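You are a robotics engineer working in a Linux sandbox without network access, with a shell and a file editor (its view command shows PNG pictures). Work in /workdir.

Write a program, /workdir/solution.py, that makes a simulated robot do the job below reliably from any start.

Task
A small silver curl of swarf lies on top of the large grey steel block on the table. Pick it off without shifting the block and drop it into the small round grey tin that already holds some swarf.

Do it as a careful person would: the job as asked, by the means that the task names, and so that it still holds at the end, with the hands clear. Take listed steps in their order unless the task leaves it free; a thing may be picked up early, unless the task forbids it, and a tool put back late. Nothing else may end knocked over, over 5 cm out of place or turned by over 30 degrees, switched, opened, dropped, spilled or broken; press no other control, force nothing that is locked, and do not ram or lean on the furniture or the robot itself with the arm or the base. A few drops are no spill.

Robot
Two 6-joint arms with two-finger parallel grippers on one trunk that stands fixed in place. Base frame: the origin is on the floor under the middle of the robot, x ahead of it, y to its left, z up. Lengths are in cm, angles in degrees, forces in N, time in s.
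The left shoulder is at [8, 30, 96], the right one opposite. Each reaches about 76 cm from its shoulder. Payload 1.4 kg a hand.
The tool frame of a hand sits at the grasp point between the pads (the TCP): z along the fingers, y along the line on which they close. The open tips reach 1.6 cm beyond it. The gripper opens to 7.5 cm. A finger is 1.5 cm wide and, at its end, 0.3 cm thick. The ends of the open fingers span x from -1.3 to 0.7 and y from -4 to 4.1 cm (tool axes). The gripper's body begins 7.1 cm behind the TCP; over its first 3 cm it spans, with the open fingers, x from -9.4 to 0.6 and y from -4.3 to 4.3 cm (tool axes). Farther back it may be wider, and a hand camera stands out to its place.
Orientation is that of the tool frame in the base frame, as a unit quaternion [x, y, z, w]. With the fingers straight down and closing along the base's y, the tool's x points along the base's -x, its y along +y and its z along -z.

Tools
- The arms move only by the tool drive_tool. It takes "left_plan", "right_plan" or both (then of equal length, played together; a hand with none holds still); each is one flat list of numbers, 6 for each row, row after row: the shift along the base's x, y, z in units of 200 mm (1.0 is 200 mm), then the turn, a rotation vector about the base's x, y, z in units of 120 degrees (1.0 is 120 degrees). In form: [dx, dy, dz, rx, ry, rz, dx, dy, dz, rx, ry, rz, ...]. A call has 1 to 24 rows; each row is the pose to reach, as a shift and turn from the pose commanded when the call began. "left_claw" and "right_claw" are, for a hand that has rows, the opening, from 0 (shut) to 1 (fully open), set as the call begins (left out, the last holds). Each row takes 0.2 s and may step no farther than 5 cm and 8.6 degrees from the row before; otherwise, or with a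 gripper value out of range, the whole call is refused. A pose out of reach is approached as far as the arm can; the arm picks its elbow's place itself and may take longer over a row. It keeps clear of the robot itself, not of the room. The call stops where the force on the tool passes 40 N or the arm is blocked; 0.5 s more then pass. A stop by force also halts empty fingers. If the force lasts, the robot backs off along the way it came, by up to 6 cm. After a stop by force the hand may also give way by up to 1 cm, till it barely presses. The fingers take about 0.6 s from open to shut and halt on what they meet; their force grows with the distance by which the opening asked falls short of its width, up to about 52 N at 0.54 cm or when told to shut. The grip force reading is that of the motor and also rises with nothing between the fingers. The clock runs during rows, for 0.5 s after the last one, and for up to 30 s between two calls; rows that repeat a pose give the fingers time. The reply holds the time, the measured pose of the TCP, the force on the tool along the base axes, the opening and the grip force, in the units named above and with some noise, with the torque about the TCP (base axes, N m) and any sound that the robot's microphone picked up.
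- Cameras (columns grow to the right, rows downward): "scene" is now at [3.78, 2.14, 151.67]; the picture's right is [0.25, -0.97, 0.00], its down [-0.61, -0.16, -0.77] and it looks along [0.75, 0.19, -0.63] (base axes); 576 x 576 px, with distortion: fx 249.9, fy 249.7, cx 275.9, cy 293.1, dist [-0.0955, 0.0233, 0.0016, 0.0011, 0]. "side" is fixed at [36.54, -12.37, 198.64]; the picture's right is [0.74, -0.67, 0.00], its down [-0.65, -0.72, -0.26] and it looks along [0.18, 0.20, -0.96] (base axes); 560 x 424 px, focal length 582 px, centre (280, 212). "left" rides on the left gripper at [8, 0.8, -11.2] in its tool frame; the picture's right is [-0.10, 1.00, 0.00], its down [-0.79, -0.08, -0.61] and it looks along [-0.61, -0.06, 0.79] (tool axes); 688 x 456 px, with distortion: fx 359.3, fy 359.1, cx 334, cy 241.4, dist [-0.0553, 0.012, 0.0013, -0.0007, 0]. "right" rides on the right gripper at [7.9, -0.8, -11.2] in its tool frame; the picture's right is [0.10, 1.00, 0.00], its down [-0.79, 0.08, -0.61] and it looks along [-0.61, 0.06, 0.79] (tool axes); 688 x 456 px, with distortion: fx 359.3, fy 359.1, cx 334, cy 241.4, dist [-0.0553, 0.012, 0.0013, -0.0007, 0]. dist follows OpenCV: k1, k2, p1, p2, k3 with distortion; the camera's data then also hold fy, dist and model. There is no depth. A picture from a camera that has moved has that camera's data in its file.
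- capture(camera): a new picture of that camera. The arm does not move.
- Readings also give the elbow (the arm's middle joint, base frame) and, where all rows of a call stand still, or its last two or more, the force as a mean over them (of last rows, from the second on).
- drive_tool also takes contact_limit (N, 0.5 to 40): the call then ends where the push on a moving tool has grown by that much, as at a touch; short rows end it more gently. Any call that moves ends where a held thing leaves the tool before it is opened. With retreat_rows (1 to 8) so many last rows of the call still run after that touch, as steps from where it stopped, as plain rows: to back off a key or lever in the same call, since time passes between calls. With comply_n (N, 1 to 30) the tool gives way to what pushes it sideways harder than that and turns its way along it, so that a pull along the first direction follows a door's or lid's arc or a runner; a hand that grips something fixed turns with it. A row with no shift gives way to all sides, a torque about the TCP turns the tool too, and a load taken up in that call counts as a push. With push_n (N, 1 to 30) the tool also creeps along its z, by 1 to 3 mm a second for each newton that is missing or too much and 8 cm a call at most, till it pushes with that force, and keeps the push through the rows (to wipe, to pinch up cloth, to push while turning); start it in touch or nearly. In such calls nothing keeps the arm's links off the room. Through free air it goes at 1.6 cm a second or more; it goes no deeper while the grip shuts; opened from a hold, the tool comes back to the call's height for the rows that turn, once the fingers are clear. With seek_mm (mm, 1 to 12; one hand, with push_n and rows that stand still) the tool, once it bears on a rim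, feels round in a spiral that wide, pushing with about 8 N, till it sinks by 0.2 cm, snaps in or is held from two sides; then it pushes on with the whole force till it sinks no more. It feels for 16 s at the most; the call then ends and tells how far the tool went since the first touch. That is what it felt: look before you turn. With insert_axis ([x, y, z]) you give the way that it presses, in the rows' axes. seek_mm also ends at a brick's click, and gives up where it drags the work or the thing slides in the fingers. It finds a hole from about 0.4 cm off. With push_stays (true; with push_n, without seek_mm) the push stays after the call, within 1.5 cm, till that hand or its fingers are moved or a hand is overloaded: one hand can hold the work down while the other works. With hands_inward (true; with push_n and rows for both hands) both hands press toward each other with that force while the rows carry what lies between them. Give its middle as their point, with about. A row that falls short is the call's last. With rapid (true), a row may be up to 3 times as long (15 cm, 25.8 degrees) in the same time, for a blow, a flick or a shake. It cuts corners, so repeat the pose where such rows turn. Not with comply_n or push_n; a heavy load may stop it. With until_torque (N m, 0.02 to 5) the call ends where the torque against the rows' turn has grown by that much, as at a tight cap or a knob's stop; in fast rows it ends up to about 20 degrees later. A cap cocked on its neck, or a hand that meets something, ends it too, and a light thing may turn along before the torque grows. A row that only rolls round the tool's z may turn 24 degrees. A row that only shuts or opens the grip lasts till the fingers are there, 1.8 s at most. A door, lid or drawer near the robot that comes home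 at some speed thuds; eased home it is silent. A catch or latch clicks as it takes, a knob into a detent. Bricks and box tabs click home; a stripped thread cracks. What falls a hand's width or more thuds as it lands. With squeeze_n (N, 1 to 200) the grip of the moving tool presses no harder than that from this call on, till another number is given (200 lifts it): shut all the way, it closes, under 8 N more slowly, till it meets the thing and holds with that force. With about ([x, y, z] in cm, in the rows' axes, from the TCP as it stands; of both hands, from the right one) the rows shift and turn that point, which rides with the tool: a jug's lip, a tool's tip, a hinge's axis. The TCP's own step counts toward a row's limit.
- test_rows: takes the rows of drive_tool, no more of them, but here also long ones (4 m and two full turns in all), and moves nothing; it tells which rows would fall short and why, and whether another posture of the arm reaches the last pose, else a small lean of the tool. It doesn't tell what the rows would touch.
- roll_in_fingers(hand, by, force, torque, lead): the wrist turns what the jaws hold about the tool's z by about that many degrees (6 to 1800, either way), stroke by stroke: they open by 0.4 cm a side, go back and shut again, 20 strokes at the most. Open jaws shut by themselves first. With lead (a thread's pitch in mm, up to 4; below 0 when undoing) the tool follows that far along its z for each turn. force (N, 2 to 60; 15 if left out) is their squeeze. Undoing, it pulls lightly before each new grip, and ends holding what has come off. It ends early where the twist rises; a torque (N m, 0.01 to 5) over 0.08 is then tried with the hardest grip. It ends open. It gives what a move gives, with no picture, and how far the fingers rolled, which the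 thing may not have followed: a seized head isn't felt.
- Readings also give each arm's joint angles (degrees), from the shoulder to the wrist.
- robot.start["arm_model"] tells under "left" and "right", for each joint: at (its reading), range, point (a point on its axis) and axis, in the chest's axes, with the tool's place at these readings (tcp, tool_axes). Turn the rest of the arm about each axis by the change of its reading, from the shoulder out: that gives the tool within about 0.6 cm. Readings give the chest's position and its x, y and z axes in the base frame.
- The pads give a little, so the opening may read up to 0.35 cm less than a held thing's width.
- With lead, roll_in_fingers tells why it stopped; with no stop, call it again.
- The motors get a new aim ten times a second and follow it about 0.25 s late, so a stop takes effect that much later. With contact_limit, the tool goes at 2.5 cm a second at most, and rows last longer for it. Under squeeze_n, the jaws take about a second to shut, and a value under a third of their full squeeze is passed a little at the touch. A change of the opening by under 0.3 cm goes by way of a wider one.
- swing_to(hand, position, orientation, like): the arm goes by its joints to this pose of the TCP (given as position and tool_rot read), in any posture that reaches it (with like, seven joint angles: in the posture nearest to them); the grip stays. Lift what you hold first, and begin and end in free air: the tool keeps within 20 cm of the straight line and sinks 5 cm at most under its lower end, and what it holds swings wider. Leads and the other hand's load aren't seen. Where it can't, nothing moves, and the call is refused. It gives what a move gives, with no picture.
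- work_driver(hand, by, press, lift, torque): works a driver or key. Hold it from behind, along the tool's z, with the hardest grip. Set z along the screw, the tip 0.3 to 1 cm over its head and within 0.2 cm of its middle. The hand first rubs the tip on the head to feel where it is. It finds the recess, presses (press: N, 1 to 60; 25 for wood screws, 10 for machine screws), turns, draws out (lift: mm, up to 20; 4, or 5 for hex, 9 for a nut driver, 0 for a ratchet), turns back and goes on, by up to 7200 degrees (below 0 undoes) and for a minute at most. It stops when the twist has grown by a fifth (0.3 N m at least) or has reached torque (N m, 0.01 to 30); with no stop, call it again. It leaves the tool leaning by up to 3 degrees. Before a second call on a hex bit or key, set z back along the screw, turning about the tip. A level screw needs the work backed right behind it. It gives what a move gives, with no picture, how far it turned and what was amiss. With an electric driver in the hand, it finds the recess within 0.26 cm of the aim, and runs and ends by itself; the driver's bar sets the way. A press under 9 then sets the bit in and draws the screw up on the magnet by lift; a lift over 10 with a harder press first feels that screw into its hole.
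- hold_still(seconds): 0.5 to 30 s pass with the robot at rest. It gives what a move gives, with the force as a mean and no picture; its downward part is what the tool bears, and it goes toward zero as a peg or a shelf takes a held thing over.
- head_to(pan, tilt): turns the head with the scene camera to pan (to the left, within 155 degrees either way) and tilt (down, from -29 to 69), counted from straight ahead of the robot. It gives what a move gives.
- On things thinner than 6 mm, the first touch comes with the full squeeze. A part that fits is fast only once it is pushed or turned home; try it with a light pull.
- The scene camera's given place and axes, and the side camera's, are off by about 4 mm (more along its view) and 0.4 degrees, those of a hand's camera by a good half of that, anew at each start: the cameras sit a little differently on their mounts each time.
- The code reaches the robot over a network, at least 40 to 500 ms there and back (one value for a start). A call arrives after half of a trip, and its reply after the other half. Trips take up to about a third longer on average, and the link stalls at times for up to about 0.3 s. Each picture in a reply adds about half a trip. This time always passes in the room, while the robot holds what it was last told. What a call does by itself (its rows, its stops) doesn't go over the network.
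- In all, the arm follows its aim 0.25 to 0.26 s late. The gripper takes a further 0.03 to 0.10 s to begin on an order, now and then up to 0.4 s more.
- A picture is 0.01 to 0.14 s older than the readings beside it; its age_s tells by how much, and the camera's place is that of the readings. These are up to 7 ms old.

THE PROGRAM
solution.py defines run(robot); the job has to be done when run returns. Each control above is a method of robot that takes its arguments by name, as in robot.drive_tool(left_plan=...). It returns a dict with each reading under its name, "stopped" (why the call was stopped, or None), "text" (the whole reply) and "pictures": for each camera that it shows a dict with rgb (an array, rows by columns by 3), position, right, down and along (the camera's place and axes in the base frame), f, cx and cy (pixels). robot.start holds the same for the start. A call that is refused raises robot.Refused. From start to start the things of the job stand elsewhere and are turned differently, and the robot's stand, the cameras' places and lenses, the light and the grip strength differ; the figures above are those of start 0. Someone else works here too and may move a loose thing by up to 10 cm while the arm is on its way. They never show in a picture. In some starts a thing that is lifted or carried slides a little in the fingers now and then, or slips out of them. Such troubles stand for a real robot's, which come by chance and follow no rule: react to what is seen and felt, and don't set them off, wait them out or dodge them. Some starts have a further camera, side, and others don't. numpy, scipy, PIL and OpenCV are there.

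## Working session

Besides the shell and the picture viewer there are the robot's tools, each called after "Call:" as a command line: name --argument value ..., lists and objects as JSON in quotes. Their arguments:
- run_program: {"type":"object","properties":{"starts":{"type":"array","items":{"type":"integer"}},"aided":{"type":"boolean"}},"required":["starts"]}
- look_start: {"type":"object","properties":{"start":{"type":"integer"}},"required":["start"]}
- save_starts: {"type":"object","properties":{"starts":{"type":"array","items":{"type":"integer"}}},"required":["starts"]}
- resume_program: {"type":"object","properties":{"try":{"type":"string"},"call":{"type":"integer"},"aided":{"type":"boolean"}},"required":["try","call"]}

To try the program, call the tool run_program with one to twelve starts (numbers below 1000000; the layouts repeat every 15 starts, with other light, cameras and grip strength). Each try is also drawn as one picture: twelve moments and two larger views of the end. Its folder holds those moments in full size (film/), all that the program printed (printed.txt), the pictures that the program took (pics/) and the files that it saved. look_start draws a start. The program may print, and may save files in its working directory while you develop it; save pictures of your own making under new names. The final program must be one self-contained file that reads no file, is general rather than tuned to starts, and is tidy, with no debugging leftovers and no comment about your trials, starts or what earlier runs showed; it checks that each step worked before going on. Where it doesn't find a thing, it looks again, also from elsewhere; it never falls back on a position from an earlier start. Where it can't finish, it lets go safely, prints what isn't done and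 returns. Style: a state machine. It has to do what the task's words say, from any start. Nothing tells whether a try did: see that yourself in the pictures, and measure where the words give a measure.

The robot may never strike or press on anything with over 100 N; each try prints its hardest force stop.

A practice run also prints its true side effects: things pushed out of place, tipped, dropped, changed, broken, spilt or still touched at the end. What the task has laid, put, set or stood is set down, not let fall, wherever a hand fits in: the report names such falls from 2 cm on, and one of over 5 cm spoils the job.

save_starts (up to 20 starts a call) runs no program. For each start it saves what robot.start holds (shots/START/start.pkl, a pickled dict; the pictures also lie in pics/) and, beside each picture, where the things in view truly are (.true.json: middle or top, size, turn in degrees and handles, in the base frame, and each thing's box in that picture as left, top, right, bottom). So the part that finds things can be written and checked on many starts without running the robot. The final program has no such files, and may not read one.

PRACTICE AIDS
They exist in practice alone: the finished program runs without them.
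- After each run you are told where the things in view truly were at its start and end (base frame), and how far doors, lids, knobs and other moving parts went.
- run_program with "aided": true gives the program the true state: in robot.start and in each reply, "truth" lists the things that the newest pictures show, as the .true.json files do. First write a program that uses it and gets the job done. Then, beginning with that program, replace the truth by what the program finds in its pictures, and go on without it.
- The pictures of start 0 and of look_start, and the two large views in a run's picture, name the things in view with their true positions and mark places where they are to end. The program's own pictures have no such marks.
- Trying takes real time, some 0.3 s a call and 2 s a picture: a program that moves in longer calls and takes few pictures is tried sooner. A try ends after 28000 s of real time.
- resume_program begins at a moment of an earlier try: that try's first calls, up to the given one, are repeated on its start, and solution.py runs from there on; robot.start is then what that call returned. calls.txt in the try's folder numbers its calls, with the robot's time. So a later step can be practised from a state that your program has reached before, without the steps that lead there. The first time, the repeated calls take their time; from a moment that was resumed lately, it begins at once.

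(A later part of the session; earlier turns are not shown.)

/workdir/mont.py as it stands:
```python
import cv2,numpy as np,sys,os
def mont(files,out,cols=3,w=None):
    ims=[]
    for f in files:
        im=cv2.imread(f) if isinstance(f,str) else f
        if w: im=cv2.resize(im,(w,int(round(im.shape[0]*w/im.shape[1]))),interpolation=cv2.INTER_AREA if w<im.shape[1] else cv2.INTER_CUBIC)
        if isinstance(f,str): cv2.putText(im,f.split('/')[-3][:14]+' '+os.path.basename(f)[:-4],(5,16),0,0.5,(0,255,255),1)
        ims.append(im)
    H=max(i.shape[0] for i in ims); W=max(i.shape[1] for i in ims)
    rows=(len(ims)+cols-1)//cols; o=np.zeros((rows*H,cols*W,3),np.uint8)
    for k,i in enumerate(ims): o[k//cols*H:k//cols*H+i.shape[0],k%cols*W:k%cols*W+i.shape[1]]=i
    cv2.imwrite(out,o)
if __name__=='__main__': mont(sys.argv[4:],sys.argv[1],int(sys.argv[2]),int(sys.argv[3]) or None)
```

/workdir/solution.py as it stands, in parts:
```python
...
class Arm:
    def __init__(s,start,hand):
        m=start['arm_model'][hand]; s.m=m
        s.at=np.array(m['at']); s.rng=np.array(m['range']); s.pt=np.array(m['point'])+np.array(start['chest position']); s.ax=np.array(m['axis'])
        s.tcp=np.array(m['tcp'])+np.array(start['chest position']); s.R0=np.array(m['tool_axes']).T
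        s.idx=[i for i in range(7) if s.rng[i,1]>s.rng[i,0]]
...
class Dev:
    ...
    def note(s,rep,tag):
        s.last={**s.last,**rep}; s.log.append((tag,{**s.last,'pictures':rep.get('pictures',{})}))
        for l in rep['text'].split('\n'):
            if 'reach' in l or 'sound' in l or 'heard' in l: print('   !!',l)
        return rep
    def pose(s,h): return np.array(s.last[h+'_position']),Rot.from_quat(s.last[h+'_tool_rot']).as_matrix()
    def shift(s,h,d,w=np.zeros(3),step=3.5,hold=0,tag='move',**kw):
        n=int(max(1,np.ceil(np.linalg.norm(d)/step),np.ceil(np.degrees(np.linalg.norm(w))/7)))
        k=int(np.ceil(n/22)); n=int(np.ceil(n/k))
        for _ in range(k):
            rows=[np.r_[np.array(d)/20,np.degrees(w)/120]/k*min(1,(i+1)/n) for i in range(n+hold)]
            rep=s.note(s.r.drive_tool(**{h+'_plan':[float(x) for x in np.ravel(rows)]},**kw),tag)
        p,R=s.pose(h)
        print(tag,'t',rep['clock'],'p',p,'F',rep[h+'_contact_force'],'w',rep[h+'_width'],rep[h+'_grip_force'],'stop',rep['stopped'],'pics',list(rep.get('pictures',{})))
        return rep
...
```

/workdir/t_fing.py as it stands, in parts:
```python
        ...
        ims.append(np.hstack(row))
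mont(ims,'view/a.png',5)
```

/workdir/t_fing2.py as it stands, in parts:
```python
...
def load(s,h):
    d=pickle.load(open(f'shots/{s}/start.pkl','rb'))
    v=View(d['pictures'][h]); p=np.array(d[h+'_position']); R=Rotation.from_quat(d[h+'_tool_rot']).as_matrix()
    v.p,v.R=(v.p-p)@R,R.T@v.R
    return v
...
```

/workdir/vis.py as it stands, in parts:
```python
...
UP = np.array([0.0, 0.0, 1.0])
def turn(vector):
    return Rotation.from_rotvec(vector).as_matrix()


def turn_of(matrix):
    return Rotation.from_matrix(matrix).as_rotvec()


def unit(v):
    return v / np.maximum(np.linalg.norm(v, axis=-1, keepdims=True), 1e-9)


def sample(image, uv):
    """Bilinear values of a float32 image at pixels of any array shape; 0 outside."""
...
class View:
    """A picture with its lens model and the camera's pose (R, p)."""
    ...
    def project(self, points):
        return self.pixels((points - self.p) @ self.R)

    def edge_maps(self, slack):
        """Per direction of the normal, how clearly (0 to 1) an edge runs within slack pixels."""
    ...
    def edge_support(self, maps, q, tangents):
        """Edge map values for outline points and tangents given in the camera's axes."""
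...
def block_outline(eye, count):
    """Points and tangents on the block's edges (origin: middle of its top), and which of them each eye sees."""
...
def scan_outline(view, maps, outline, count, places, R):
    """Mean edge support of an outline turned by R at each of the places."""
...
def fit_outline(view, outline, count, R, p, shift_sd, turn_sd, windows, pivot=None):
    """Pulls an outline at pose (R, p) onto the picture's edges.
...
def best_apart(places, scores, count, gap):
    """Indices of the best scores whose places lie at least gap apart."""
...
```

```bash
cd /workdir; cat > t_fing3.py <<'E'
from t_fing2 import *
from scipy.optimize import minimize
def mk(par,width=7.5):
    x0,d,zt,t0,t1,t2,xa,za,xb,xc=par
    path=np.array([[x0,t2,-4],[x0,t1,-0.9],[x0,t0,zt],[x0,d,zt],[xa,d,za],[xb,d,0],[xc,d,-2]])
    def outline(eye,count):
        P=[];T=[]
        for side in(-1,1):
            c=(path+[0,width/2,0])*[1,side,1]
            for a,b,n in zip(c[:-1],c[1:],(10,14,5,5,8,8)):
                f=((np.arange(n)+.5)/n)[:,None]; P.append(a+(b-a)*f); T.append(np.tile(unit(b-a),(n,1)))
        P=np.vstack(P); return P,np.vstack(T),np.ones(np.shape(eye)[:-1]+(len(P),),bool)
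    return outline
par=np.array([0.55,0.1,1.55,0.3,0.8,2.0,-0.3,1.55,-1.3,-3.0])
V=[load(s,h) for s in range(20) for h in ('left','right')]
for v in V:
    v.maps=v.edge_maps(1); v.g=np.dstack([cv2.Sobel(v.channels[...,0].copy(),cv2.CV_32F,*d,scale=1/8) for d in((1,0),(0,1))])
a=np.arange(-.8,.81,.05); grid=np.array([[x,y,0] for x in a for y in a])
for it in range(5):
    o=mk(par); poses=[]
    for v in V:
        sc=scan_outline(v,v.maps,o,0,grid,np.eye(3))
        poses.append(fit_outline(v,o,0,np.eye(3),grid[sc.argmax()],0.25,0.25,(4,3,2,2),v.p))
    P=np.array([p[1] for p in poses]); print('mean',P.mean(0),'sd',P.std(0),'share',np.sort([p[2] for p in poses])[[0,1,2,5,20]])
    m=P.mean(0)*[1,0,1]
    par[[0,6,8,9]]+=m[0]; par[[2,7]]+=m[2]; poses=[(R,p-m,s) for R,p,s in poses]
    def cost(x):
        Pn,Tn,_=mk(x)(np.zeros(3),0); c=0
        for v,(R,p,s) in zip(V,poses):
            uv=v.project(Pn@R.T+p); t=unit(v.project((Pn+.1*Tn)@R.T+p)-uv); g=sample(v.g,uv)
            e=np.abs(g[:,0]*t[:,1]-g[:,1]*t[:,0]); c-=np.mean(np.sqrt(e+0.01))
        return c+0.3*np.sum((x-par)**2)
    par=minimize(cost,par,method='Powell',options=dict(maxiter=3,xtol=1e-2,direc=np.eye(10)*0.03)).x; print(par)
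ims=[]
for k in (0,2,10,11,19,23):
    v=V[k];R,p,s=poses[k]; im=cv2.resize(v.rgb[165:335,150:540,::-1],None,fx=2,fy=2)
    for u in (v.project(mk(par)(v.p,0)[0]@R.T+p)-[150,165]+.25)*2: cv2.circle(im,(int(round(u[0])),int(round(u[1]))),1,(0,255,0),-1)
    ims.append(im)
mont(ims[:4],'view/a.png',2)
print(np.array([p[1] for p in poses])[:12])
E
python3 t_fing3.py
```

```text
mean [-0.04 -0.04  0.14] sd [0.2  0.15 0.15] share [0.48 0.48 0.51 0.6  0.69]
[ 0.54  0.01  1.61  0.34  0.77  2.04 -0.58  1.44 -1.78 -3.14]
mean [-0.03 -0.03  0.06] sd [0.22 0.14 0.23] share [0.38 0.91 0.92 0.93 0.96]
[ 0.52  0.02  1.66  0.33  0.77  2.05 -0.6   1.53 -1.9  -3.19]
mean [ 0.   -0.03 -0.  ] sd [0.21 0.14 0.23] share [0.38 0.9  0.9  0.93 0.96]
[ 0.54  0.03  1.64  0.32  0.76  2.03 -0.58  1.6  -1.94 -3.25]
mean [-0.   -0.03  0.  ] sd [0.22 0.14 0.23] share [0.38 0.91 0.91 0.93 0.96]
[ 0.54  0.03  1.64  0.32  0.76  2.03 -0.58  1.6  -1.93 -3.22]
mean [-0.   -0.03 -0.  ] sd [0.21 0.14 0.23] share [0.39 0.91 0.91 0.93 0.96]
[ 0.54  0.03  1.63  0.32  0.76  2.02 -0.59  1.62 -1.94 -3.22]
[[ 0.04  0.13  0.16]
 [-0.06 -0.    0.08]
 [-0.06  0.02  0.01]
 [-0.26 -0.08  0.06]
 [-0.25  0.13  0.03]
 [-0.18 -0.1  -0.16]
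 [ 0.24 -0.2  -0.49]
 [ 0.56 -0.   -0.27]
 [-0.07  0.09  0.1 ]
 [ 0.14 -0.09  0.  ]
 [ 0.21 -0.38  0.1 ]
 [ 0.06 -0.1  -0.3 ]]
```

View /workdir/view/a.png

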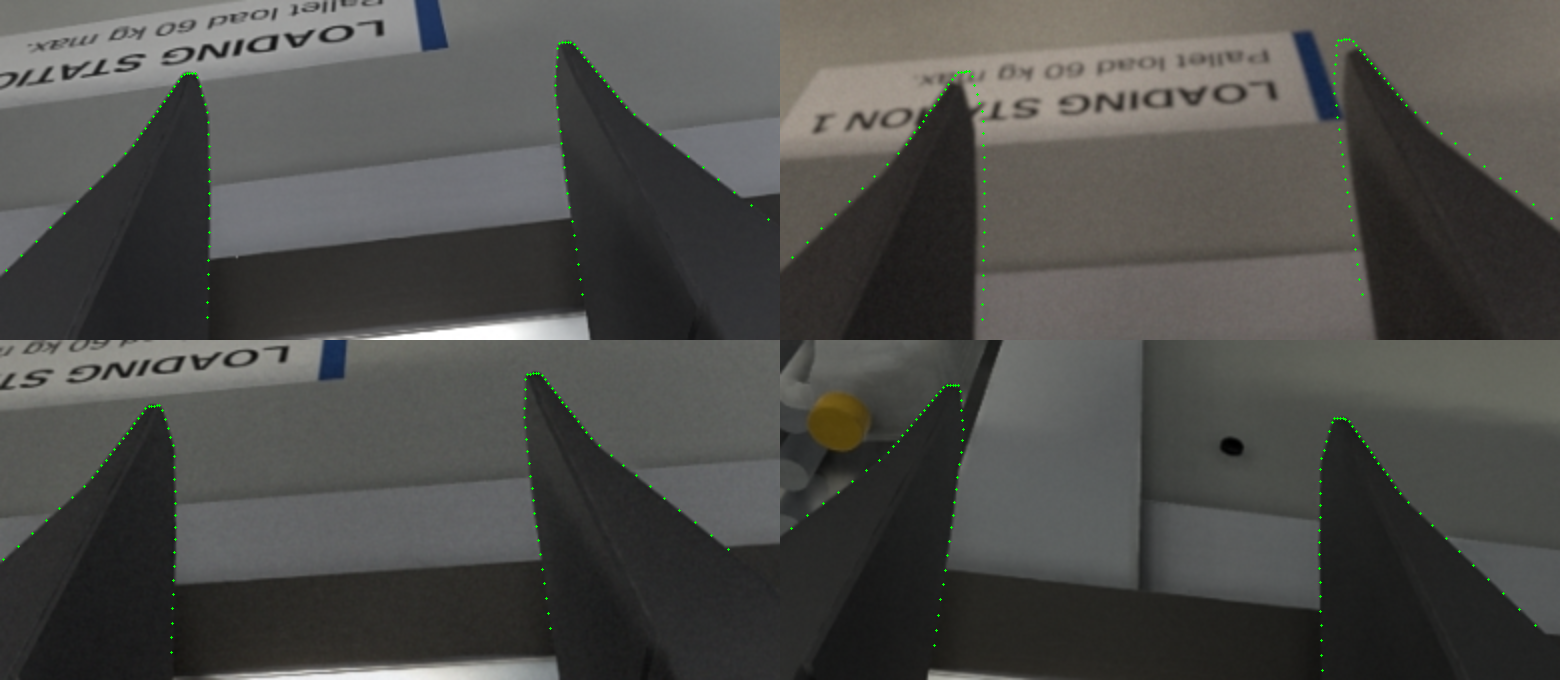

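```bash
cd /workdir; cat > mot.py <<'E'

FULL_OPENING = 7.5
TIP_CORNER = np.array([0.55, 0.0, 1.63])
FINGER_EDGE = np.array([[0.55, 2.02, -4.0], [0.55, 0.76, -0.9], [0.55, 0.32, 1.63], [0.55, 0.03, 1.63],
                        [-0.59, 0.03, 1.62], [-1.94, 0.03, 0.0], [-3.22, 0.03, -2.0]])
FINGER_HULL = np.array([[0.6, 0, 1.65], [0.6, 0.35, 1.65], [-0.6, 0, 1.65], [0.6, 2.6, -5.5], [0.6, 2.6, -7.1],
                        [0.6, 0, -7.1], [-9.4, 0, -7.1]])
BODY_HULL = np.array([[x, y, z] for x in (-9.4, 0.7) for y in (-4.3, 4.3) for z in (-6.5, -9.0)])
HAND_BALLS = np.array([[x, y, -8.5, 1.8] for x in (-8, -4, -0.8) for y in (-4.5, 0, 4.5)]
                      + [[-4.3, 0, -13, 4], [-4.3, 0, -19, 4], [8, 0, -11.5, 3], [4, 0, -13.5, 1.5]])


def attitude(azimuth, pitch, roll=0.0):
    """Tool axes with the fingers pointing along azimuth and pitch (below level), rolled about themselves."""
    return Rotation.from_euler("ZYZ", [azimuth, 90 + pitch, roll], degrees=True).as_matrix()


def finger_outline(width):
    points, tangents = [], []
    for side in (-1, 1):
        corners = (FINGER_EDGE + [0, width / 2, 0]) * [1, side, 1]
        for a, b, n in zip(corners[:-1], corners[1:], (10, 14, 5, 5, 8, 8)):
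            points.append(a + (b - a) * ((np.arange(n) + 0.5) / n)[:, None])
            tangents.append(np.tile(unit(b - a), (n, 1)))
    points, tangents = np.vstack(points), np.vstack(tangents)
    return lambda eye, count: (points, tangents, np.ones(np.shape(eye)[:-1] + (len(points),), bool))


class Hand:
    """One arm: its kinematics, its camera, and how far it truly lies from its readings."""

    def __init__(self, robot, side):
        self.robot, self.side = robot, side
        start = robot.start
        model = start["arm_model"][side]
        chest, axes = np.array(start["chest position"]), np.array(start["chest axes"])
        self.moving = [i for i, (low, high) in enumerate(model["range"]) if high > low]
        self.at = np.array(model["at"])[self.moving]
        self.points = np.array(model["point"])[self.moving] @ axes + chest
        self.axes = unit(np.array(model["axis"])[self.moving] @ axes)
        self.tcp, self.tool = np.array(model["tcp"]) @ axes + chest, (np.array(model["tool_axes"]) @ axes).T
        self.low, self.high = np.array(model["range"])[self.moving].T
        self.low[2] = 16
        self.shoulder = self.points[0]
        self.turn_error, self.shift_error = np.eye(3), np.zeros(3)
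        self.note(start)
        view = View(start["pictures"][side])
        self.given_mount = self.mount = (self.R.T @ view.R, (view.p - self.p) @ self.R)

    def note(self, reply):
        self.p = np.array(reply[self.side + "_position"])
        self.R = Rotation.from_quat(reply[self.side + "_tool_rot"]).as_matrix()
        self.q = np.array(reply[self.side + "_joint angles"])[self.moving]
        self.width = reply[self.side + "_width"]
        self.force = np.array(reply[self.side + "_contact_force"])
        return reply

    def pose(self):
        return self.turn_error @ self.R, self.p + self.shift_error

    def forward(self, q):
        R, t, points, axes = np.eye(3), np.zeros(3), [], []
        for point, axis, angle in zip(self.points, self.axes, np.radians(q - self.at)):
            points.append(R @ point + t)
            axes.append(R @ axis)
            R = R @ cv2.Rodrigues(axis * angle)[0]
            t = points[-1] - R @ point
        return R @ self.tool, R @ self.tcp + t, np.array(points), np.array(axes)

    def solve(self, R, p, margin=1.0, q=None):
        """Joint angles that truly bring the tool to a pose with margin degrees to spare, or None."""
        R, p = self.turn_error.T @ R, p - self.shift_error
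        q = self.q if q is None else q
        for _ in range(40):
            now_R, now_p, points, axes = self.forward(q)
            miss = np.r_[p - now_p, 20 * turn_of(R @ now_R.T)]
            if np.linalg.norm(miss) < 0.01:
                return q if np.all((q > self.low + margin) & (q < self.high - margin)) else None
            J = np.vstack([np.cross(axes, now_p - points).T, 20 * axes.T])
            step = np.degrees(np.linalg.solve(J.T @ J + 0.5 * np.eye(6), J.T @ miss))
            q = np.clip(q + step * min(1, 25 / np.abs(step).max()), self.low, self.high)
        return None

    def drive(self, rows, **options):
        plan = [float(x) for shift, rotation in rows for x in np.r_[shift / 20, np.degrees(rotation) / 120]]
        return self.note(self.robot.drive_tool(**{self.side + "_plan": plan}, **options))

    def follow(self, stations, step=3.5, **options):
        """Moves through joint-space stations, easing in and out. Returns why it stopped early, or None."""
        stations = np.array([self.solve(*self.pose(), margin=-1)] + list(stations))
        dense = np.vstack([np.linspace(a, b, 20, endpoint=False) for a, b in zip(stations[:-1], stations[1:])]
                          + [stations[-1:]])
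        poses = [self.forward(q)[:2] for q in dense]
        cost = np.r_[0, np.cumsum([max(np.linalg.norm(b[1] - a[1]) / step,
                                       np.degrees(np.linalg.norm(turn_of(b[0] @ a[0].T))) / 7, 1e-6)
                                   for a, b in zip(poses[:-1], poses[1:])])]
        marks = np.r_[0, np.linspace(0, 1, int(np.ceil(cost[-1])) + 1)[1:], 1] * cost[-1]
        marks = np.convolve(np.r_[0, marks, marks[-1]], [0.25, 0.5, 0.25], "valid")
        path = [self.forward(np.array([np.interp(m, cost, joint) for joint in dense.T]))[:2] for m in marks]
        path, (R0, p0) = path + path[-1:], poses[0]
        for chunk in np.array_split(np.arange(len(path)), -(-len(path) // 24)):
            reply = self.drive([(path[i][1] - p0, turn_of(path[i][0] @ R0.T)) for i in chunk], **options)
            if reply["stopped"]:
                return reply["stopped"]
            R0, p0 = path[chunk[-1]]
        return None

    def grip(self, width, **options):
        rest = [(np.zeros(3), np.zeros(3))] * 4
        return self.drive(rest, **{self.side + "_claw": min(1.0, width / FULL_OPENING)}, **options)

    def look(self):
        """A picture placed where the camera is believed to be, with the hand itself masked out."""
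        view = View(self.robot.capture(camera=self.side)["pictures"][self.side])
        self.R = view.R @ self.given_mount[0].T
        self.p = view.p - self.R @ self.given_mount[1]
        self.place(view)
        R, p = self.pose()
        mask = np.zeros(view.free.shape, np.uint8)
        fingers = [(FINGER_HULL + [0, self.width / 2, 0]) * [1, side, 1] for side in (-1, 1)]
        for hull in fingers + [BODY_HULL]:
            cv2.fillConvexPoly(mask, cv2.convexHull(np.rint(view.project(hull @ R.T + p)).astype(np.int32)), 1)
        view.free = 1 - cv2.dilate(mask, np.ones((5, 5))).astype(np.float32)
        return view

    def place(self, view):
        R, p = self.pose()
        view.R, view.p = R @ self.mount[0], R @ self.mount[1] + p

    def calibrate(self, picture):
        """Finds the camera's true mounting from the fingers' outline in its picture."""
        view = View(picture)
        view.R, view.p = self.given_mount
        outline, span = finger_outline(self.width), np.arange(-0.8, 0.81, 0.08)
        places = np.stack(np.meshgrid(span, span, span), -1).reshape(-1, 3)
        scores = scan_outline(view, view.edge_maps(1), outline, 0, places, np.eye(3))
        fits = [fit_outline(view, outline, 0, np.eye(3), places[i], 0.25, 0.2, (4, 3, 2, 2), view.p)
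                for i in best_apart(places, scores, 3, 0.25)]
        R, p, share = max(fits, key=lambda fit: fit[2])
        if share > 0.7:
            self.mount = (R.T @ view.R, R.T @ (view.p - p))
        return share

    def correct(self, seen_R, seen_p, true_R, true_p):
        """Updates the hand's error from a thing of known pose that its camera placed elsewhere."""
        D = true_R @ seen_R.T
        self.shift_error = true_p + D @ (self.pose()[1] - seen_p) - self.p
        self.turn_error = D @ self.turn_error


def search_block(view, R, p, pivot, shift_sd=1.0, turn_sd=3.0):
    """The block's pose in a hand picture whose own pose is only roughly known."""
    points, tangents, seen = block_outline((view.p - p) @ R, 20)
    points, tangents = points[seen] @ R.T + p, tangents[seen] @ R.T
    guesses = np.random.default_rng(0).normal(size=(12000, 6)) * np.repeat([shift_sd, np.radians(turn_sd)], 3)
    turns = turn(guesses[:, 3:]).transpose(0, 2, 1)
    q = ((points - pivot) @ turns + pivot + guesses[:, None, :3] - view.p) @ view.R
    scores = view.edge_support(view.edge_maps(5), q.astype(np.float32), tangents @ turns @ view.R).mean(1)
    fits = [fit_outline(view, block_outline, 60, turns[i].T @ R, (p - pivot) @ turns[i] + pivot + guesses[i, :3],
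                        shift_sd, turn_sd, (10, 7, 5, 3, 2, 2), pivot)
            for i in best_apart(guesses * np.repeat([1, 20], 3), scores, 6, 1.0)]
    return max(fits, key=lambda fit: fit[2])


def pinch_point(R):
    """The point between the pads, in tool axes, where a curl lies when the tips are just off its support."""
    pitch = np.degrees(np.arcsin(-R[2, 2]))
    ahead = np.cross(R[:, 1], UP)
    return TIP_CORNER + (0.45 * UP + np.clip((pitch - 45) * 0.018, -0.35, 0.6) * ahead) @ R
E
cat > devlog.py <<'E'

import pickle
class Logged:
    def __init__(s,r): s.r=r; s.start=r.start; s.log=[('start',{},r.start)]; s.Refused=r.Refused; s.truth=r.start.get('truth')
    def __getattr__(s,n):
        def f(**kw):
            rep=getattr(s.r,n)(**kw); s.log.append((n,kw,rep))
            if rep.get('truth'): s.truth=rep['truth']
            for l in rep['text'].split('\n'):
                if ':' not in l or not l.startswith(('left_','right_','clock','chest','head pan')):
                    if not l.startswith(('left joints','right joints','taken')): print('   !!',len(s.log)-1,l[:200])
            return rep
        return f
_run=run
def run(robot):
    np.set_printoptions(precision=2,suppress=True,linewidth=200)
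    L=Logged(robot)
    try: _run(L)
    finally:
        for n,k,r in L.log:
            if n!='start':
                for p in r.get('pictures',{}).values(): p['rgb']=None
        pickle.dump(L.log,open('log.pkl','wb'))
E
cat > exp2.py <<'E'

def run(robot):
    H=Hand(robot,'left'); print('cal',H.calibrate(robot.start['pictures']['left']))
    def truth():
        th=robot.capture(camera='scene')['truth']
        b=[t for t in th if 'block' in t['name']][0]; c=[t for t in th if t['name']=='swarf curl' and t['centre'][2]>100]; tin=[t for t in th if 'tin' in t['name']]
        return b,c,tin
    b,c,tin=truth(); pb=np.array(b['centre'])+[0,0,8.3]; Rb=turn(UP*np.radians(b['yaw']+90))
    c=pb+[-1.7,-6,0.55]; tin=np.array(tin[0]['centre'])+[0,0,2.5]
    def go(R,p,**kw):
        q=H.solve(R,p)
        if q is None: print('UNREACHABLE',p); return
        why=H.follow([q],**kw); R1,p1=H.pose()
        print('  go err',p1-p,np.degrees(turn_of(R1@R.T)),'F',H.force,'w',H.width,why); return why
    def fix(wide):
        v=H.look()
        f=search_block(v,Rb,pb,H.pose()[1]) if wide else fit_outline(v,block_outline,60,Rb,pb,0.15,0.6,(8,5,3,2,2),H.pose()[1])
        if f[2]>0.6: H.correct(f[0],f[1],Rb,pb)
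        print('fix',len(robot.log)-1,'%.2f'%f[2],H.shift_error,np.degrees(turn_of(H.turn_error)))
    R,p=H.pose()
    H.follow([H.solve(R,p+7*UP) if p[2]<95 else H.q,H.solve(attitude(0,45),np.array([36,28,116.]))],left_claw=4.6/7.5)
    az=np.degrees(np.arctan2(pb[1]-30,pb[0]-6))
    for roll in (-90,90):
        for pitch in range(30,0,-5):
            R=attitude(az-np.sign(roll)*-25,pitch,roll); Rc=R@H.mount[0]
            ray=Rc@unit(np.array([np.sign(roll)*-0.55,-0.1,1]))
            if ray[2]>(Rc@unit(np.array([np.sign(roll)*0.55,-0.1,1])))[2]: ray=Rc@unit(np.array([np.sign(roll)*0.55,-0.1,1]))
            p=pb-24*ray-R@H.mount[1]
            if H.solve(R,p,6) is not None: break
        print('look',roll,pitch,p,ray); go(R,p); fix(True)
    for pitch in range(44,10,-2):
        R=attitude(0,pitch); g=c-R@pinch_point(R)
        if H.solve(R,g,12) is not None and H.solve(R,g+[-6,0,5],6) is not None and H.solve(R,g+[0,0,3],6) is not None: break
    print('pitch',pitch)
    go(R,g+[-8,0,7]); fix(True)
    go(R,g+[-5,0,4.5]); fix(False)
    print(truth()[1:])
    go(R,g+[-1,0,2]); fix(False)
    go(R,g+[0,0,0.6]); fix(False)
    for i in range(5):
        go(R,g,step=1); fix(False); R1,p1=H.pose(); e=p1+R1@pinch_point(R)-c; print('   miss',e)
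        if np.all(np.abs(e)<[.15,.25,.1]): break
    r=H.grip(0,squeeze_n=15); r=H.grip(0); print('grip',H.width,r['left_grip_force']); fix(False)
    go(R,g+[-1,0,3],step=1.5); fix(False)
    b,cc,t=truth(); print(cc,t)
    if t: tin=np.array(t[0]['centre'])+[0,0,2.5]
    az=np.degrees(np.arctan2(tin[1]-30,tin[0]-6))
    for pitch in range(60,10,-2):
        R2=attitude(az,pitch); g2=tin-R2@pinch_point(R)
        if H.solve(R2,g2+[0,0,5],10) is not None: break
    print('tin pitch',pitch)
    mid=(g+g2)/2; mid[2]=g[2]+2
    go(attitude(az/2,30),mid,step=2.5); H.look()
    go(R2,g2+[0,0,5],step=2.5); H.look()
    go(R2,g2+[0,0,2],step=2.5); H.look()
    go(R2,g2+[0,0,-1],step=1.5); H.look()
    H.grip(3.4); H.look()
    go(R2,g2+[0,0,6]); H.look()
    print(truth())
E
cat vis.py mot.py exp2.py devlog.py > solution.py
```

```text
(no output)
```

Call:
run_program --starts '[7]' --aided true

```text
start 7: the program ran to its end; ended at 45 s after 35 calls; force stops 0; side effects: none; picture: runs/004_start7/film.png
truly, at the start (base frame, cm): swarf curl middle [67.8, 4.0, 107.1], turned -90.0 degrees; swarf tin middle [54.4, -3.3, 92.5], turned 66.0 degrees; swarf curl middle [53.8, -3.0, 90.9], turned 69.0 degrees; swarf curl middle [52.7, -2.2, 90.9], turned 75.0 degrees; swarf curl middle [56.2, -4.1, 90.9], turned 57.0 degrees; swarf curl middle [55.1, -3.3, 90.9], turned 63.0 degrees; large grey steel block middle [69.5, 10.0, 98.3], turned -90.0 degrees; red T-handle vice wrench middle [79.4, -15.1, 91.2], turned -85.0 degrees
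truly, at the end (base frame, cm): swarf curl middle [67.8, 4.0, 107.1], turned -90.0 degrees; swarf tin middle [54.4, -3.3, 92.5], turned 66.0 degrees; swarf curl middle [55.1, -3.3, 90.9], turned 63.0 degrees; swarf curl middle [53.8, -3.0, 90.9], turned 69.0 degrees; swarf curl middle [52.7, -2.2, 90.9], turned 75.0 degrees; swarf curl middle [56.2, -4.1, 90.9], turned 57.0 degrees; large grey steel block middle [69.5, 10.0, 98.3], turned -90.0 degrees; red T-handle vice wrench middle [79.4, -15.1, 91.2], turned -85.0 degrees
 w 4.61 None
fix 7 0.97 [ 0.59  0.03 -0.13] [ 0.81  0.92 -1.11]
pitch 18
  go err [ 0.27 -0.03 -0.5 ] [0.86 0.73 0.19] F [ 5.4 -3.   2.9] w 4.61 None
fix 9 1.00 [-0.85  0.02 -1.78] [ 0.04 -8.18 -0.64]
UNREACHABLE [ 61.77   4.   112.23]
fix 10 1.00 [-0.86  0.02 -1.79] [ 0.05 -8.18 -0.61]
([{'name': 'swarf curl', 'centre': [67.8, 4.0, 107.1], 'size': [2.4, 1.0, 1.1], 'yaw': -90.0, 'tilt': 0, 'foot_top_z': [106.6, 107.7]}], [{'name': 'swarf tin', 'centre': [54.4, -3.3, 92.5], 'size': [9.0, 8.8, 5.0], 'yaw': 66.0, 'tilt': 0, 'foot_top_z': [90.0, 95.0]}])
UNREACHABLE [ 65.77   4.   109.73]
fix 12 1.00 [-0.85  0.02 -1.79] [ 0.05 -8.19 -0.62]
UNREACHABLE [ 66.77   4.   108.33]
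fix 13 1.00 [-0.86  0.01 -1.79] [ 0.05 -8.18 -0.61]
UNREACHABLE [ 66.77   4.   107.73]
fix 14 0.99 [-0.86  0.01 -1.79] [ 0.05 -8.19 -0.61]
   miss [-9.1  -0.04  5.01]
UNREACHABLE [ 66.77   4.   107.73]
fix 15 0.99 [-0.86  0.02 -1.79] [ 0.05 -8.2  -0.61]
   miss [-9.1  -0.04  5.01]
UNREACHABLE [ 66.77   4.   107.73]
fix 16 1.00 [-0.88  0.   -1.79] [ 0.05 -8.19 -0.59]
   miss [-9.12 -0.05  5.01]
UNREACHABLE [ 66.77   4.   107.73]
fix 17 1.00 [-0.88  0.   -1.79] [ 0.06 -8.19 -0.59]
   miss [-9.12 -0.06  5.01]
UNREACHABLE [ 66.77   4.   107.73]
fix 18 1.00 [-0.87  0.   -1.79] [ 0.05 -8.19 -0.62]
   miss [-9.12 -0.06  5.01]
grip 0.0 33.6
fix 21 1.00 [-0.87  0.01 -1.83] [ 0.06 -8.35 -0.59]
UNREACHABLE [ 65.77   4.   110.73]
fix 22 1.00 [-0.88  0.   -1.83] [ 0.05 -8.35 -0.58]
[{'name': 'swarf curl', 'centre': [67.8, 4.0, 107.1], 'size': [2.4, 1.0, 1.1], 'yaw': -90.0, 'tilt': 0, 'foot_top_z': [106.6, 107.7]}] [{'name': 'swarf tin', 'centre': [54.4, -3.3, 92.5], 'size': [9.0, 8.8, 5.0], 'yaw': 66.0, 'tilt': 0, 'foot_top_z': [90.0, 95.0]}]
tin pitch 38
UNREACHABLE [ 60.27   0.57 109.73]
  go err [-0.33 -0.11  1.13] [-1.03 -0.98  0.14] F [ 5.1 -3.6  3.9] w 0.0 None
  go err [-0.08 -0.   -1.3 ] [0.89 1.49 0.09] F [ 0.3 -2.2  0.4] w 0.0 None
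  go err [ 0.1  -0.09 -0.07] [ 0.22 -0.02 -0.29] F [ 6.2 -4.3  2.4] w 0.0 None
  go err [0.15 0.08 1.  ] [-0.66 -1.26 -0.14] F [-4.9  2.9 -3.5] w 3.39 None
({'name': 'large grey steel block', 'centre': [69.5, 10.0, 98.3], 'size': [17.8, 6.5, 16.6], 'yaw': -90.0, 'tilt': 0, 'foot_top_z': [90.0, 106.6]}, [{'name': 'swarf curl', 'centre': [67.8, 4.0, 107.1], 'size': [2.4, 1.0, 1.1], 'yaw': -90.0, 'tilt': 0, 'foot_top_z': [106.6, 107.7]}], [{'name': 'swarf tin', 'centre': [54.4, -3.3, 92.5], 'size': [9.0, 8.8, 5.0], 'yaw': 66.0, 'tilt': 0, 'foot_top_z': [90.0, 95.0]}])
```

```bash
cd /workdir; head -8 runs/004_start7/printed.txt; cat > t_h2.py <<'E'
exec(open('vis.py').read()+open('mot.py').read())
import pickle,sys
from mont import mont
np.set_printoptions(precision=2,suppress=True,linewidth=200)
def draw(im,v,outline,R,p,col,n=60):
    P,T,S=outline((v.p-p)@R,n)
    for u in v.project(P[S]@R.T+p):
        if np.all(np.abs(u)<2000): cv2.circle(im,(int(round(u[0])),int(round(u[1]))),1,col,-1)
class Replay:
    def __init__(s,run):
        import glob,json,os
        s.log=pickle.load(open(run+'/log.pkl','rb')); s.start=s.log[0][2]
        files=sorted(f for f in glob.glob(run+'/pics/*.png') if not os.path.basename(f).startswith('000'))
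        k=0
        for n,kw,r in s.log[1:]:
            for c,p in r.get('pictures',{}).items():
                assert c in files[k],(c,files[k]); p['rgb']=cv2.imread(files[k])[...,::-1].copy(); p['file']=files[k]; k+=1
    def view(s,H,i):
        for n,kw,r in s.log[:i]:
            if H.side+'_position' in r: H.note(r)
        s.capture=lambda camera: s.log[i][2]
        return H.look()
if __name__=='__main__':
    rp=Replay(sys.argv[1]); H=Hand(rp,'left'); H.calibrate(rp.start['pictures']['left'])
    pb=np.array([t for t in rp.start['truth'] if 'block' in t['name']][0]['centre'])+[0,0,8.3]
    ims=[]
    for i in map(int,sys.argv[2:]):
        v=rp.view(H,i); R,p,sh=search_block(v,np.eye(3),pb,H.p)
        im=v.rgb[...,::-1].copy(); draw(im,v,block_outline,np.eye(3),pb,(0,0,255),30); draw(im,v,block_outline,R,p,(0,255,0),30); ims.append(im)
        print(i,sh,H.q,R.T@(H.p-p)+pb-H.p,np.degrees(turn_of(R.T)))
    mont(ims,'view/a.png',2)
E
python3 t_h2.py runs/004_start7 5 7 9 28
```

```text
cal 0.9860894680023193
look -90 15 [ 64.22   9.06 119.05] [ 0.79 -0.03 -0.61]
  go err [-0.09  0.36  0.4 ] [0.28 0.17 1.43] F [-1.8  1.  -0.6] w 4.61 None
fix 4 0.94 [-0.36  0.73  0.01] [-0.59  0.98 -1.14]
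look 90 10 [ 65.05  11.4  119.28] [ 0.69 -0.33 -0.65]
  go err [ 0.26 -0.17 -0.4 ] [-0.13  0.17  0.46] F [-0.1 -0.3  0.7] w 4.61 None
fix 7 0.97 [ 0.59  0.03 -0.13] [ 0.81  0.92 -1.11]
pitch 18Traceback (most recent call last):
  File "/workdir/t_h2.py", line 28, in <module>
    v=rp.view(H,i); R,p,sh=search_block(v,np.eye(3),pb,H.p)
  File "/workdir/t_h2.py", line 22, in view
    return H.look()
           ~~~~~~^^
  File "<string>", line 325, in look
KeyError: 'left'
```

View /workdir/view/a.png

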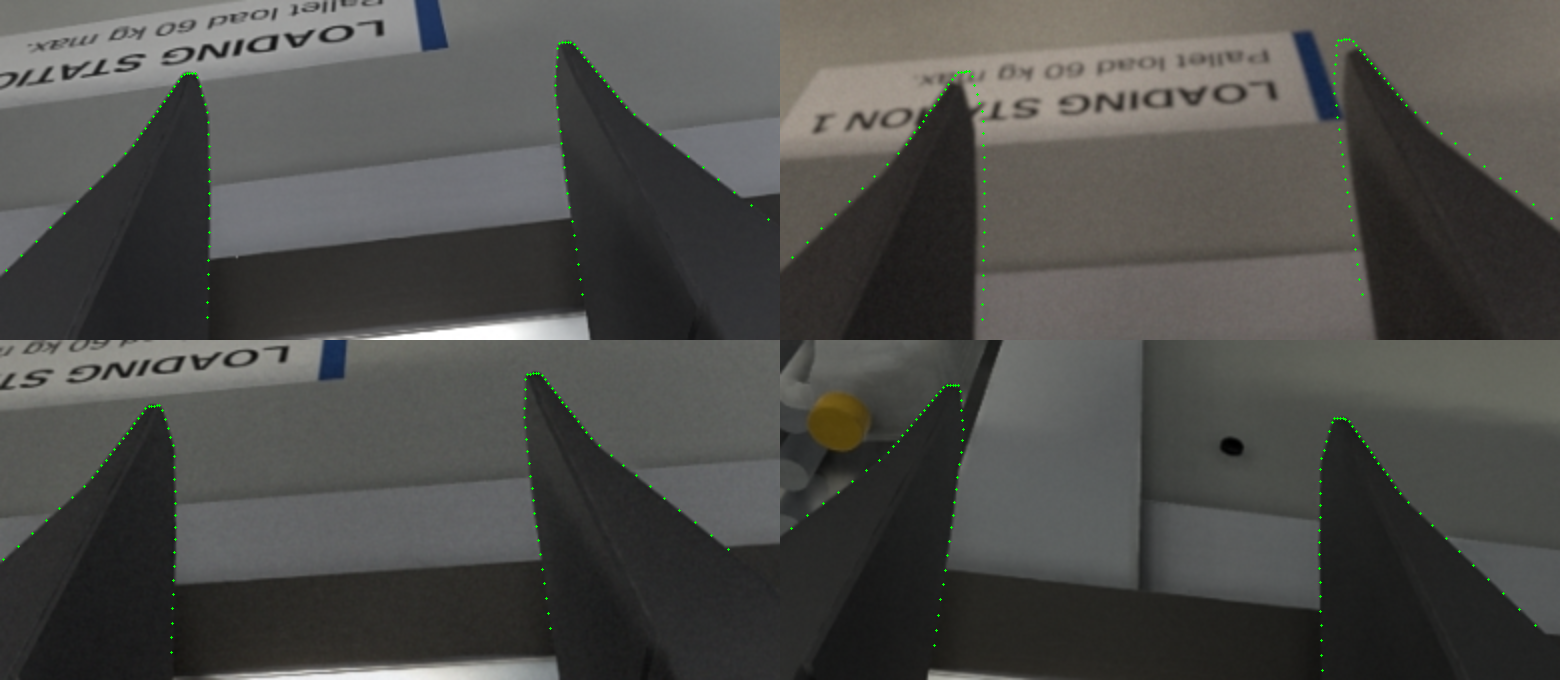

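```bash
cd /workdir; python3 t_h2.py runs/004_start7 4 7 9 28 2>&1 | tail -5 || true; grep -n capture runs/004_start7/calls.txt | tr '\n' ';' | cut -c1-600
```

```text
4 0.9438101649284363 [ 7.8 40.9 39.1 28.1 58.1 80.1] [-0.36  0.73  0.01] [-0.59  0.98 -1.14]
7 0.9682757258415222 [ 30.9  43.7  41.8  16.2 129.4 -82.9] [ 0.59  0.08 -0.14] [ 0.66  0.84 -1.24]
9 0.9971392750740051 [ 34.8  30.4  55.9  25.4 124.2  12.6] [-1.05  0.21 -1.78] [-0.02 -8.19 -1.61]
28 0.968967616558075 [32.7 44.1 50.8 41.6 86.   2.7] [-0.41  0.48 -0.6 ] [-1.2   0.3  -1.35]
1:1 0.8 s capture;4:4 7.9 s capture;7:7 16.4 s capture;9:9 21.4 s capture;10:10 22.4 s capture;11:11 22.7 s capture;12:12 23.0 s capture;13:13 23.4 s capture;14:14 23.7 s capture;15:15 24.1 s capture;16:16 24.4 s capture;17:17 24.7 s capture;18:18 25.1 s capture;21:21 31.0 s capture;22:22 31.3 s capture;23:23 31.6 s capture;24:24 32.1 s capture;26:26 35.2 s capture;28:28 37.2 s capture;30:30 39.2 s capture;32:32 42.2 s capture;34:34 44.4 s capture;35:35 44.7 s capture;
```

View /workdir/view/a.png

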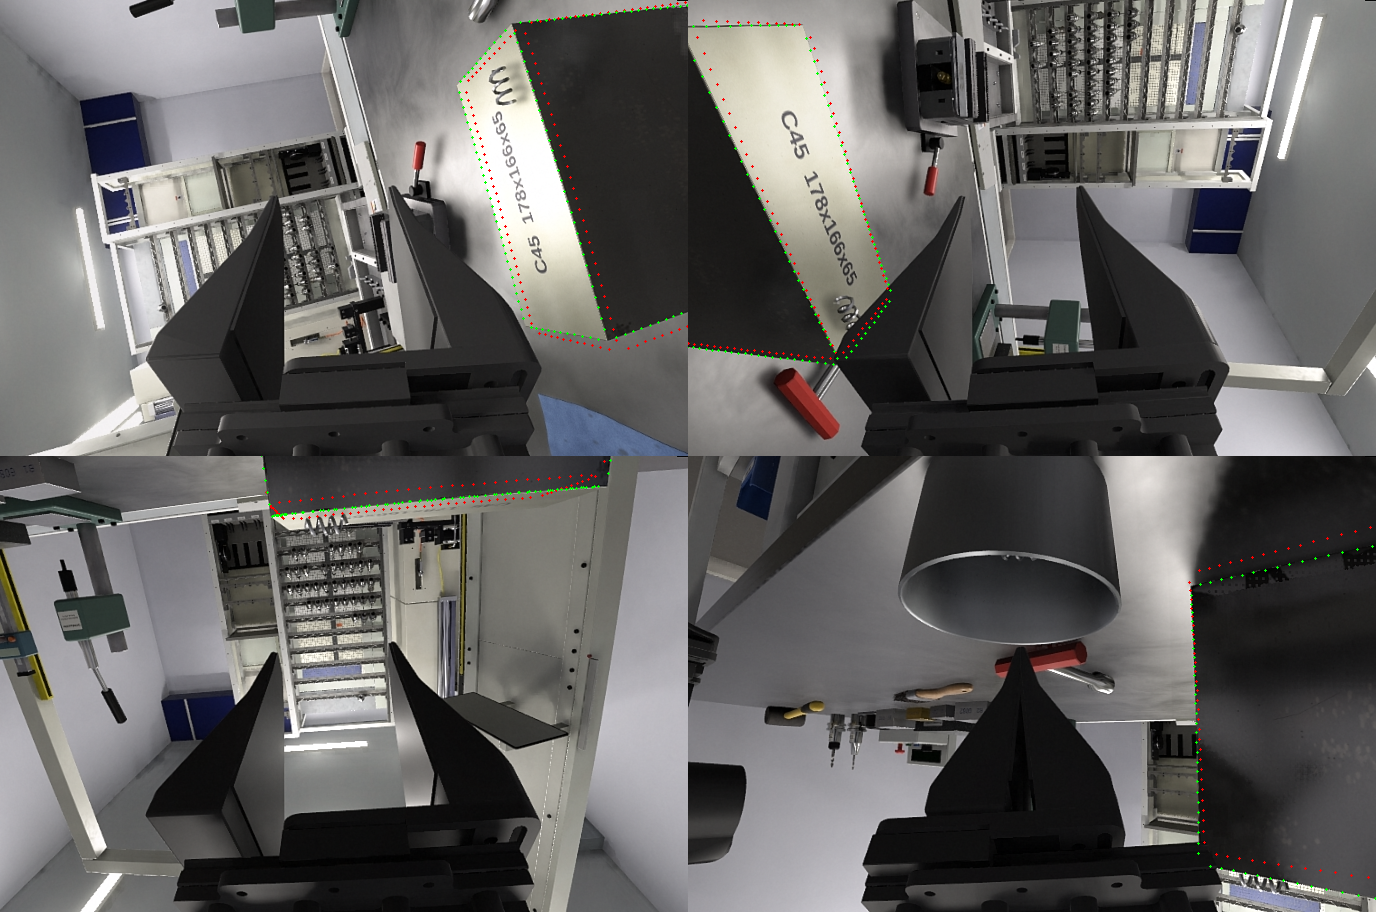

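```bash
cd /workdir; cat > t_fric.py <<'E'
from t_h2 import *
rp=Replay(sys.argv[1]); H=Hand(rp,'left')
R,p=H.R.copy(),H.p.copy(); qprev=H.q
for i,(n,kw,r) in enumerate(rp.log):
    if n=='drive_tool' and 'left_plan' in kw:
        row=np.array(kw['left_plan'][-6:]); p=p+row[:3]*20; R=turn(np.radians(row[3:]*120))@R
        H.note(r); qc=H.solve(R,p,-5); qr=H.solve(H.R,H.p,-5)
        if qc is not None: print(i,'dq',(H.q-qprev).round(1),'cmd-read',(qc-qr),'p',p-H.p,r['stopped'] or '')
        qprev=H.q
E
python3 t_fric.py runs/004_start7; python3 t_fric.py runs/003_start0 2>&1 | tail -3
```

```text
2 dq [  6.1 -40.3 -11.    7.2   3.6   4. ] cmd-read [-0.37 -0.41  0.41 -0.6  -0.19  0.06] p [0.04 0.13 0.1 ] 
3 dq [  2.1  54.6 -43.2 -38.9 -35.9  76.4] cmd-read [ 0.04  0.53  0.14 -0.85 -0.81  0.19] p [ 0.12 -0.23 -0.31] 
5 dq [ 12.3   1.9  -0.6  -4.4  37.5 -86.3] cmd-read [ 0.06  0.28  0.58 -0.57 -0.02 -0.32] p [ 0.16 -0.11 -0.54] 
6 dq [ 10.8   0.9   3.3  -7.5  33.8 -76.7] cmd-read [ 0.26  0.15 -0.35  0.39  0.48 -0.05] p [-0.13 -0.14  0.01] 
8 dq [  3.9 -13.3  14.1   9.2  -5.2  95.5] cmd-read [ 0.3  -0.74  0.15  0.08 -0.19  0.36] p [-0.36 -0.2   0.58] 
19 dq [ 0.1 -0.1  0.   0.2 -0.2  0.2] cmd-read [ 0.2  -0.82  0.44 -0.23 -0.08  0.15] p [-0.3  -0.07  0.54] 
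20 dq [0. 0. 0. 0. 0. 0.] cmd-read [ 0.2  -0.83  0.48 -0.26 -0.08  0.15] p [-0.3  -0.07  0.53] 
25 dq [ -1.9  14.  -16.4  24.1 -37.7  -9.5] cmd-read [-0.17  0.84 -0.5   0.55 -0.39 -0.19] p [ 0.06  0.05 -0.63] 
27 dq [-0.3 -0.2 11.3 -8.1 -0.3 -0.6] cmd-read [-0.19 -0.52 -0.09 -0.3  -0.35 -0.31] p [0.16 0.04 0.64] 
29 dq [ 0.  -1.8  8.  -7.8 -0.1 -0.3] cmd-read [-0.23 -0.86  0.34 -0.42 -0.24 -0.06] p [0.11 0.13 0.72] 
31 dq [0.1 0.  0.  0.1 0.  0. ] cmd-read [-0.35 -0.76  0.07 -0.24 -0.32 -0.15] p [0.19 0.2  0.77] 
33 dq [ -0.2   5.4 -27.6  20.7   0.    0. ] cmd-read [-0.21  0.45 -0.43  0.36 -0.16  0.07] p [ 0.1   0.13 -0.25] 
    s.log=pickle.load(open(run+'/log.pkl','rb')); s.start=s.log[0][2]
                                                          ~~~~~~~~^^^
IndexError: tuple index out of range
```

```bash
cd /workdir; cat > exp3.py <<'E'

def run(robot):
    H=Hand(robot,'left')
    R,p=H.pose()
    H.follow([H.solve(R,p+7*UP) if p[2]<95 else H.q,H.solve(attitude(0,45),np.array([36,28,116.]))],left_claw=4.6/7.5)
    R=attitude(0,24); g=np.array([62,9,113.])
    H.follow([H.solve(R,g)])
    qc=H.solve(H.R,H.p); q0=qc.copy(); p0=H.p.copy(); pc=np.zeros(3)
    for d,n in (([0,0,-.2],9),([0,0,.2],10),([0,0,-.2],8),([.2,0,0],7),([-.2,0,0],7),([0,.2,0],5),([0,-.2,0],7)):
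        print('step',d)
        for i in range(n):
            H.drive([(np.array(d),np.zeros(3))]*2); pc+=d
            print('   p',H.p-p0,'cmd-p',pc-H.p+p0,'cmd-q',H.solve(H.R,H.p)*0+H.solve(H.forward(q0)[0],p0+pc)-H.solve(H.R,H.p),H.force)
E
cat vis.py mot.py exp3.py devlog.py > solution.py
```

```text
(no output)
```

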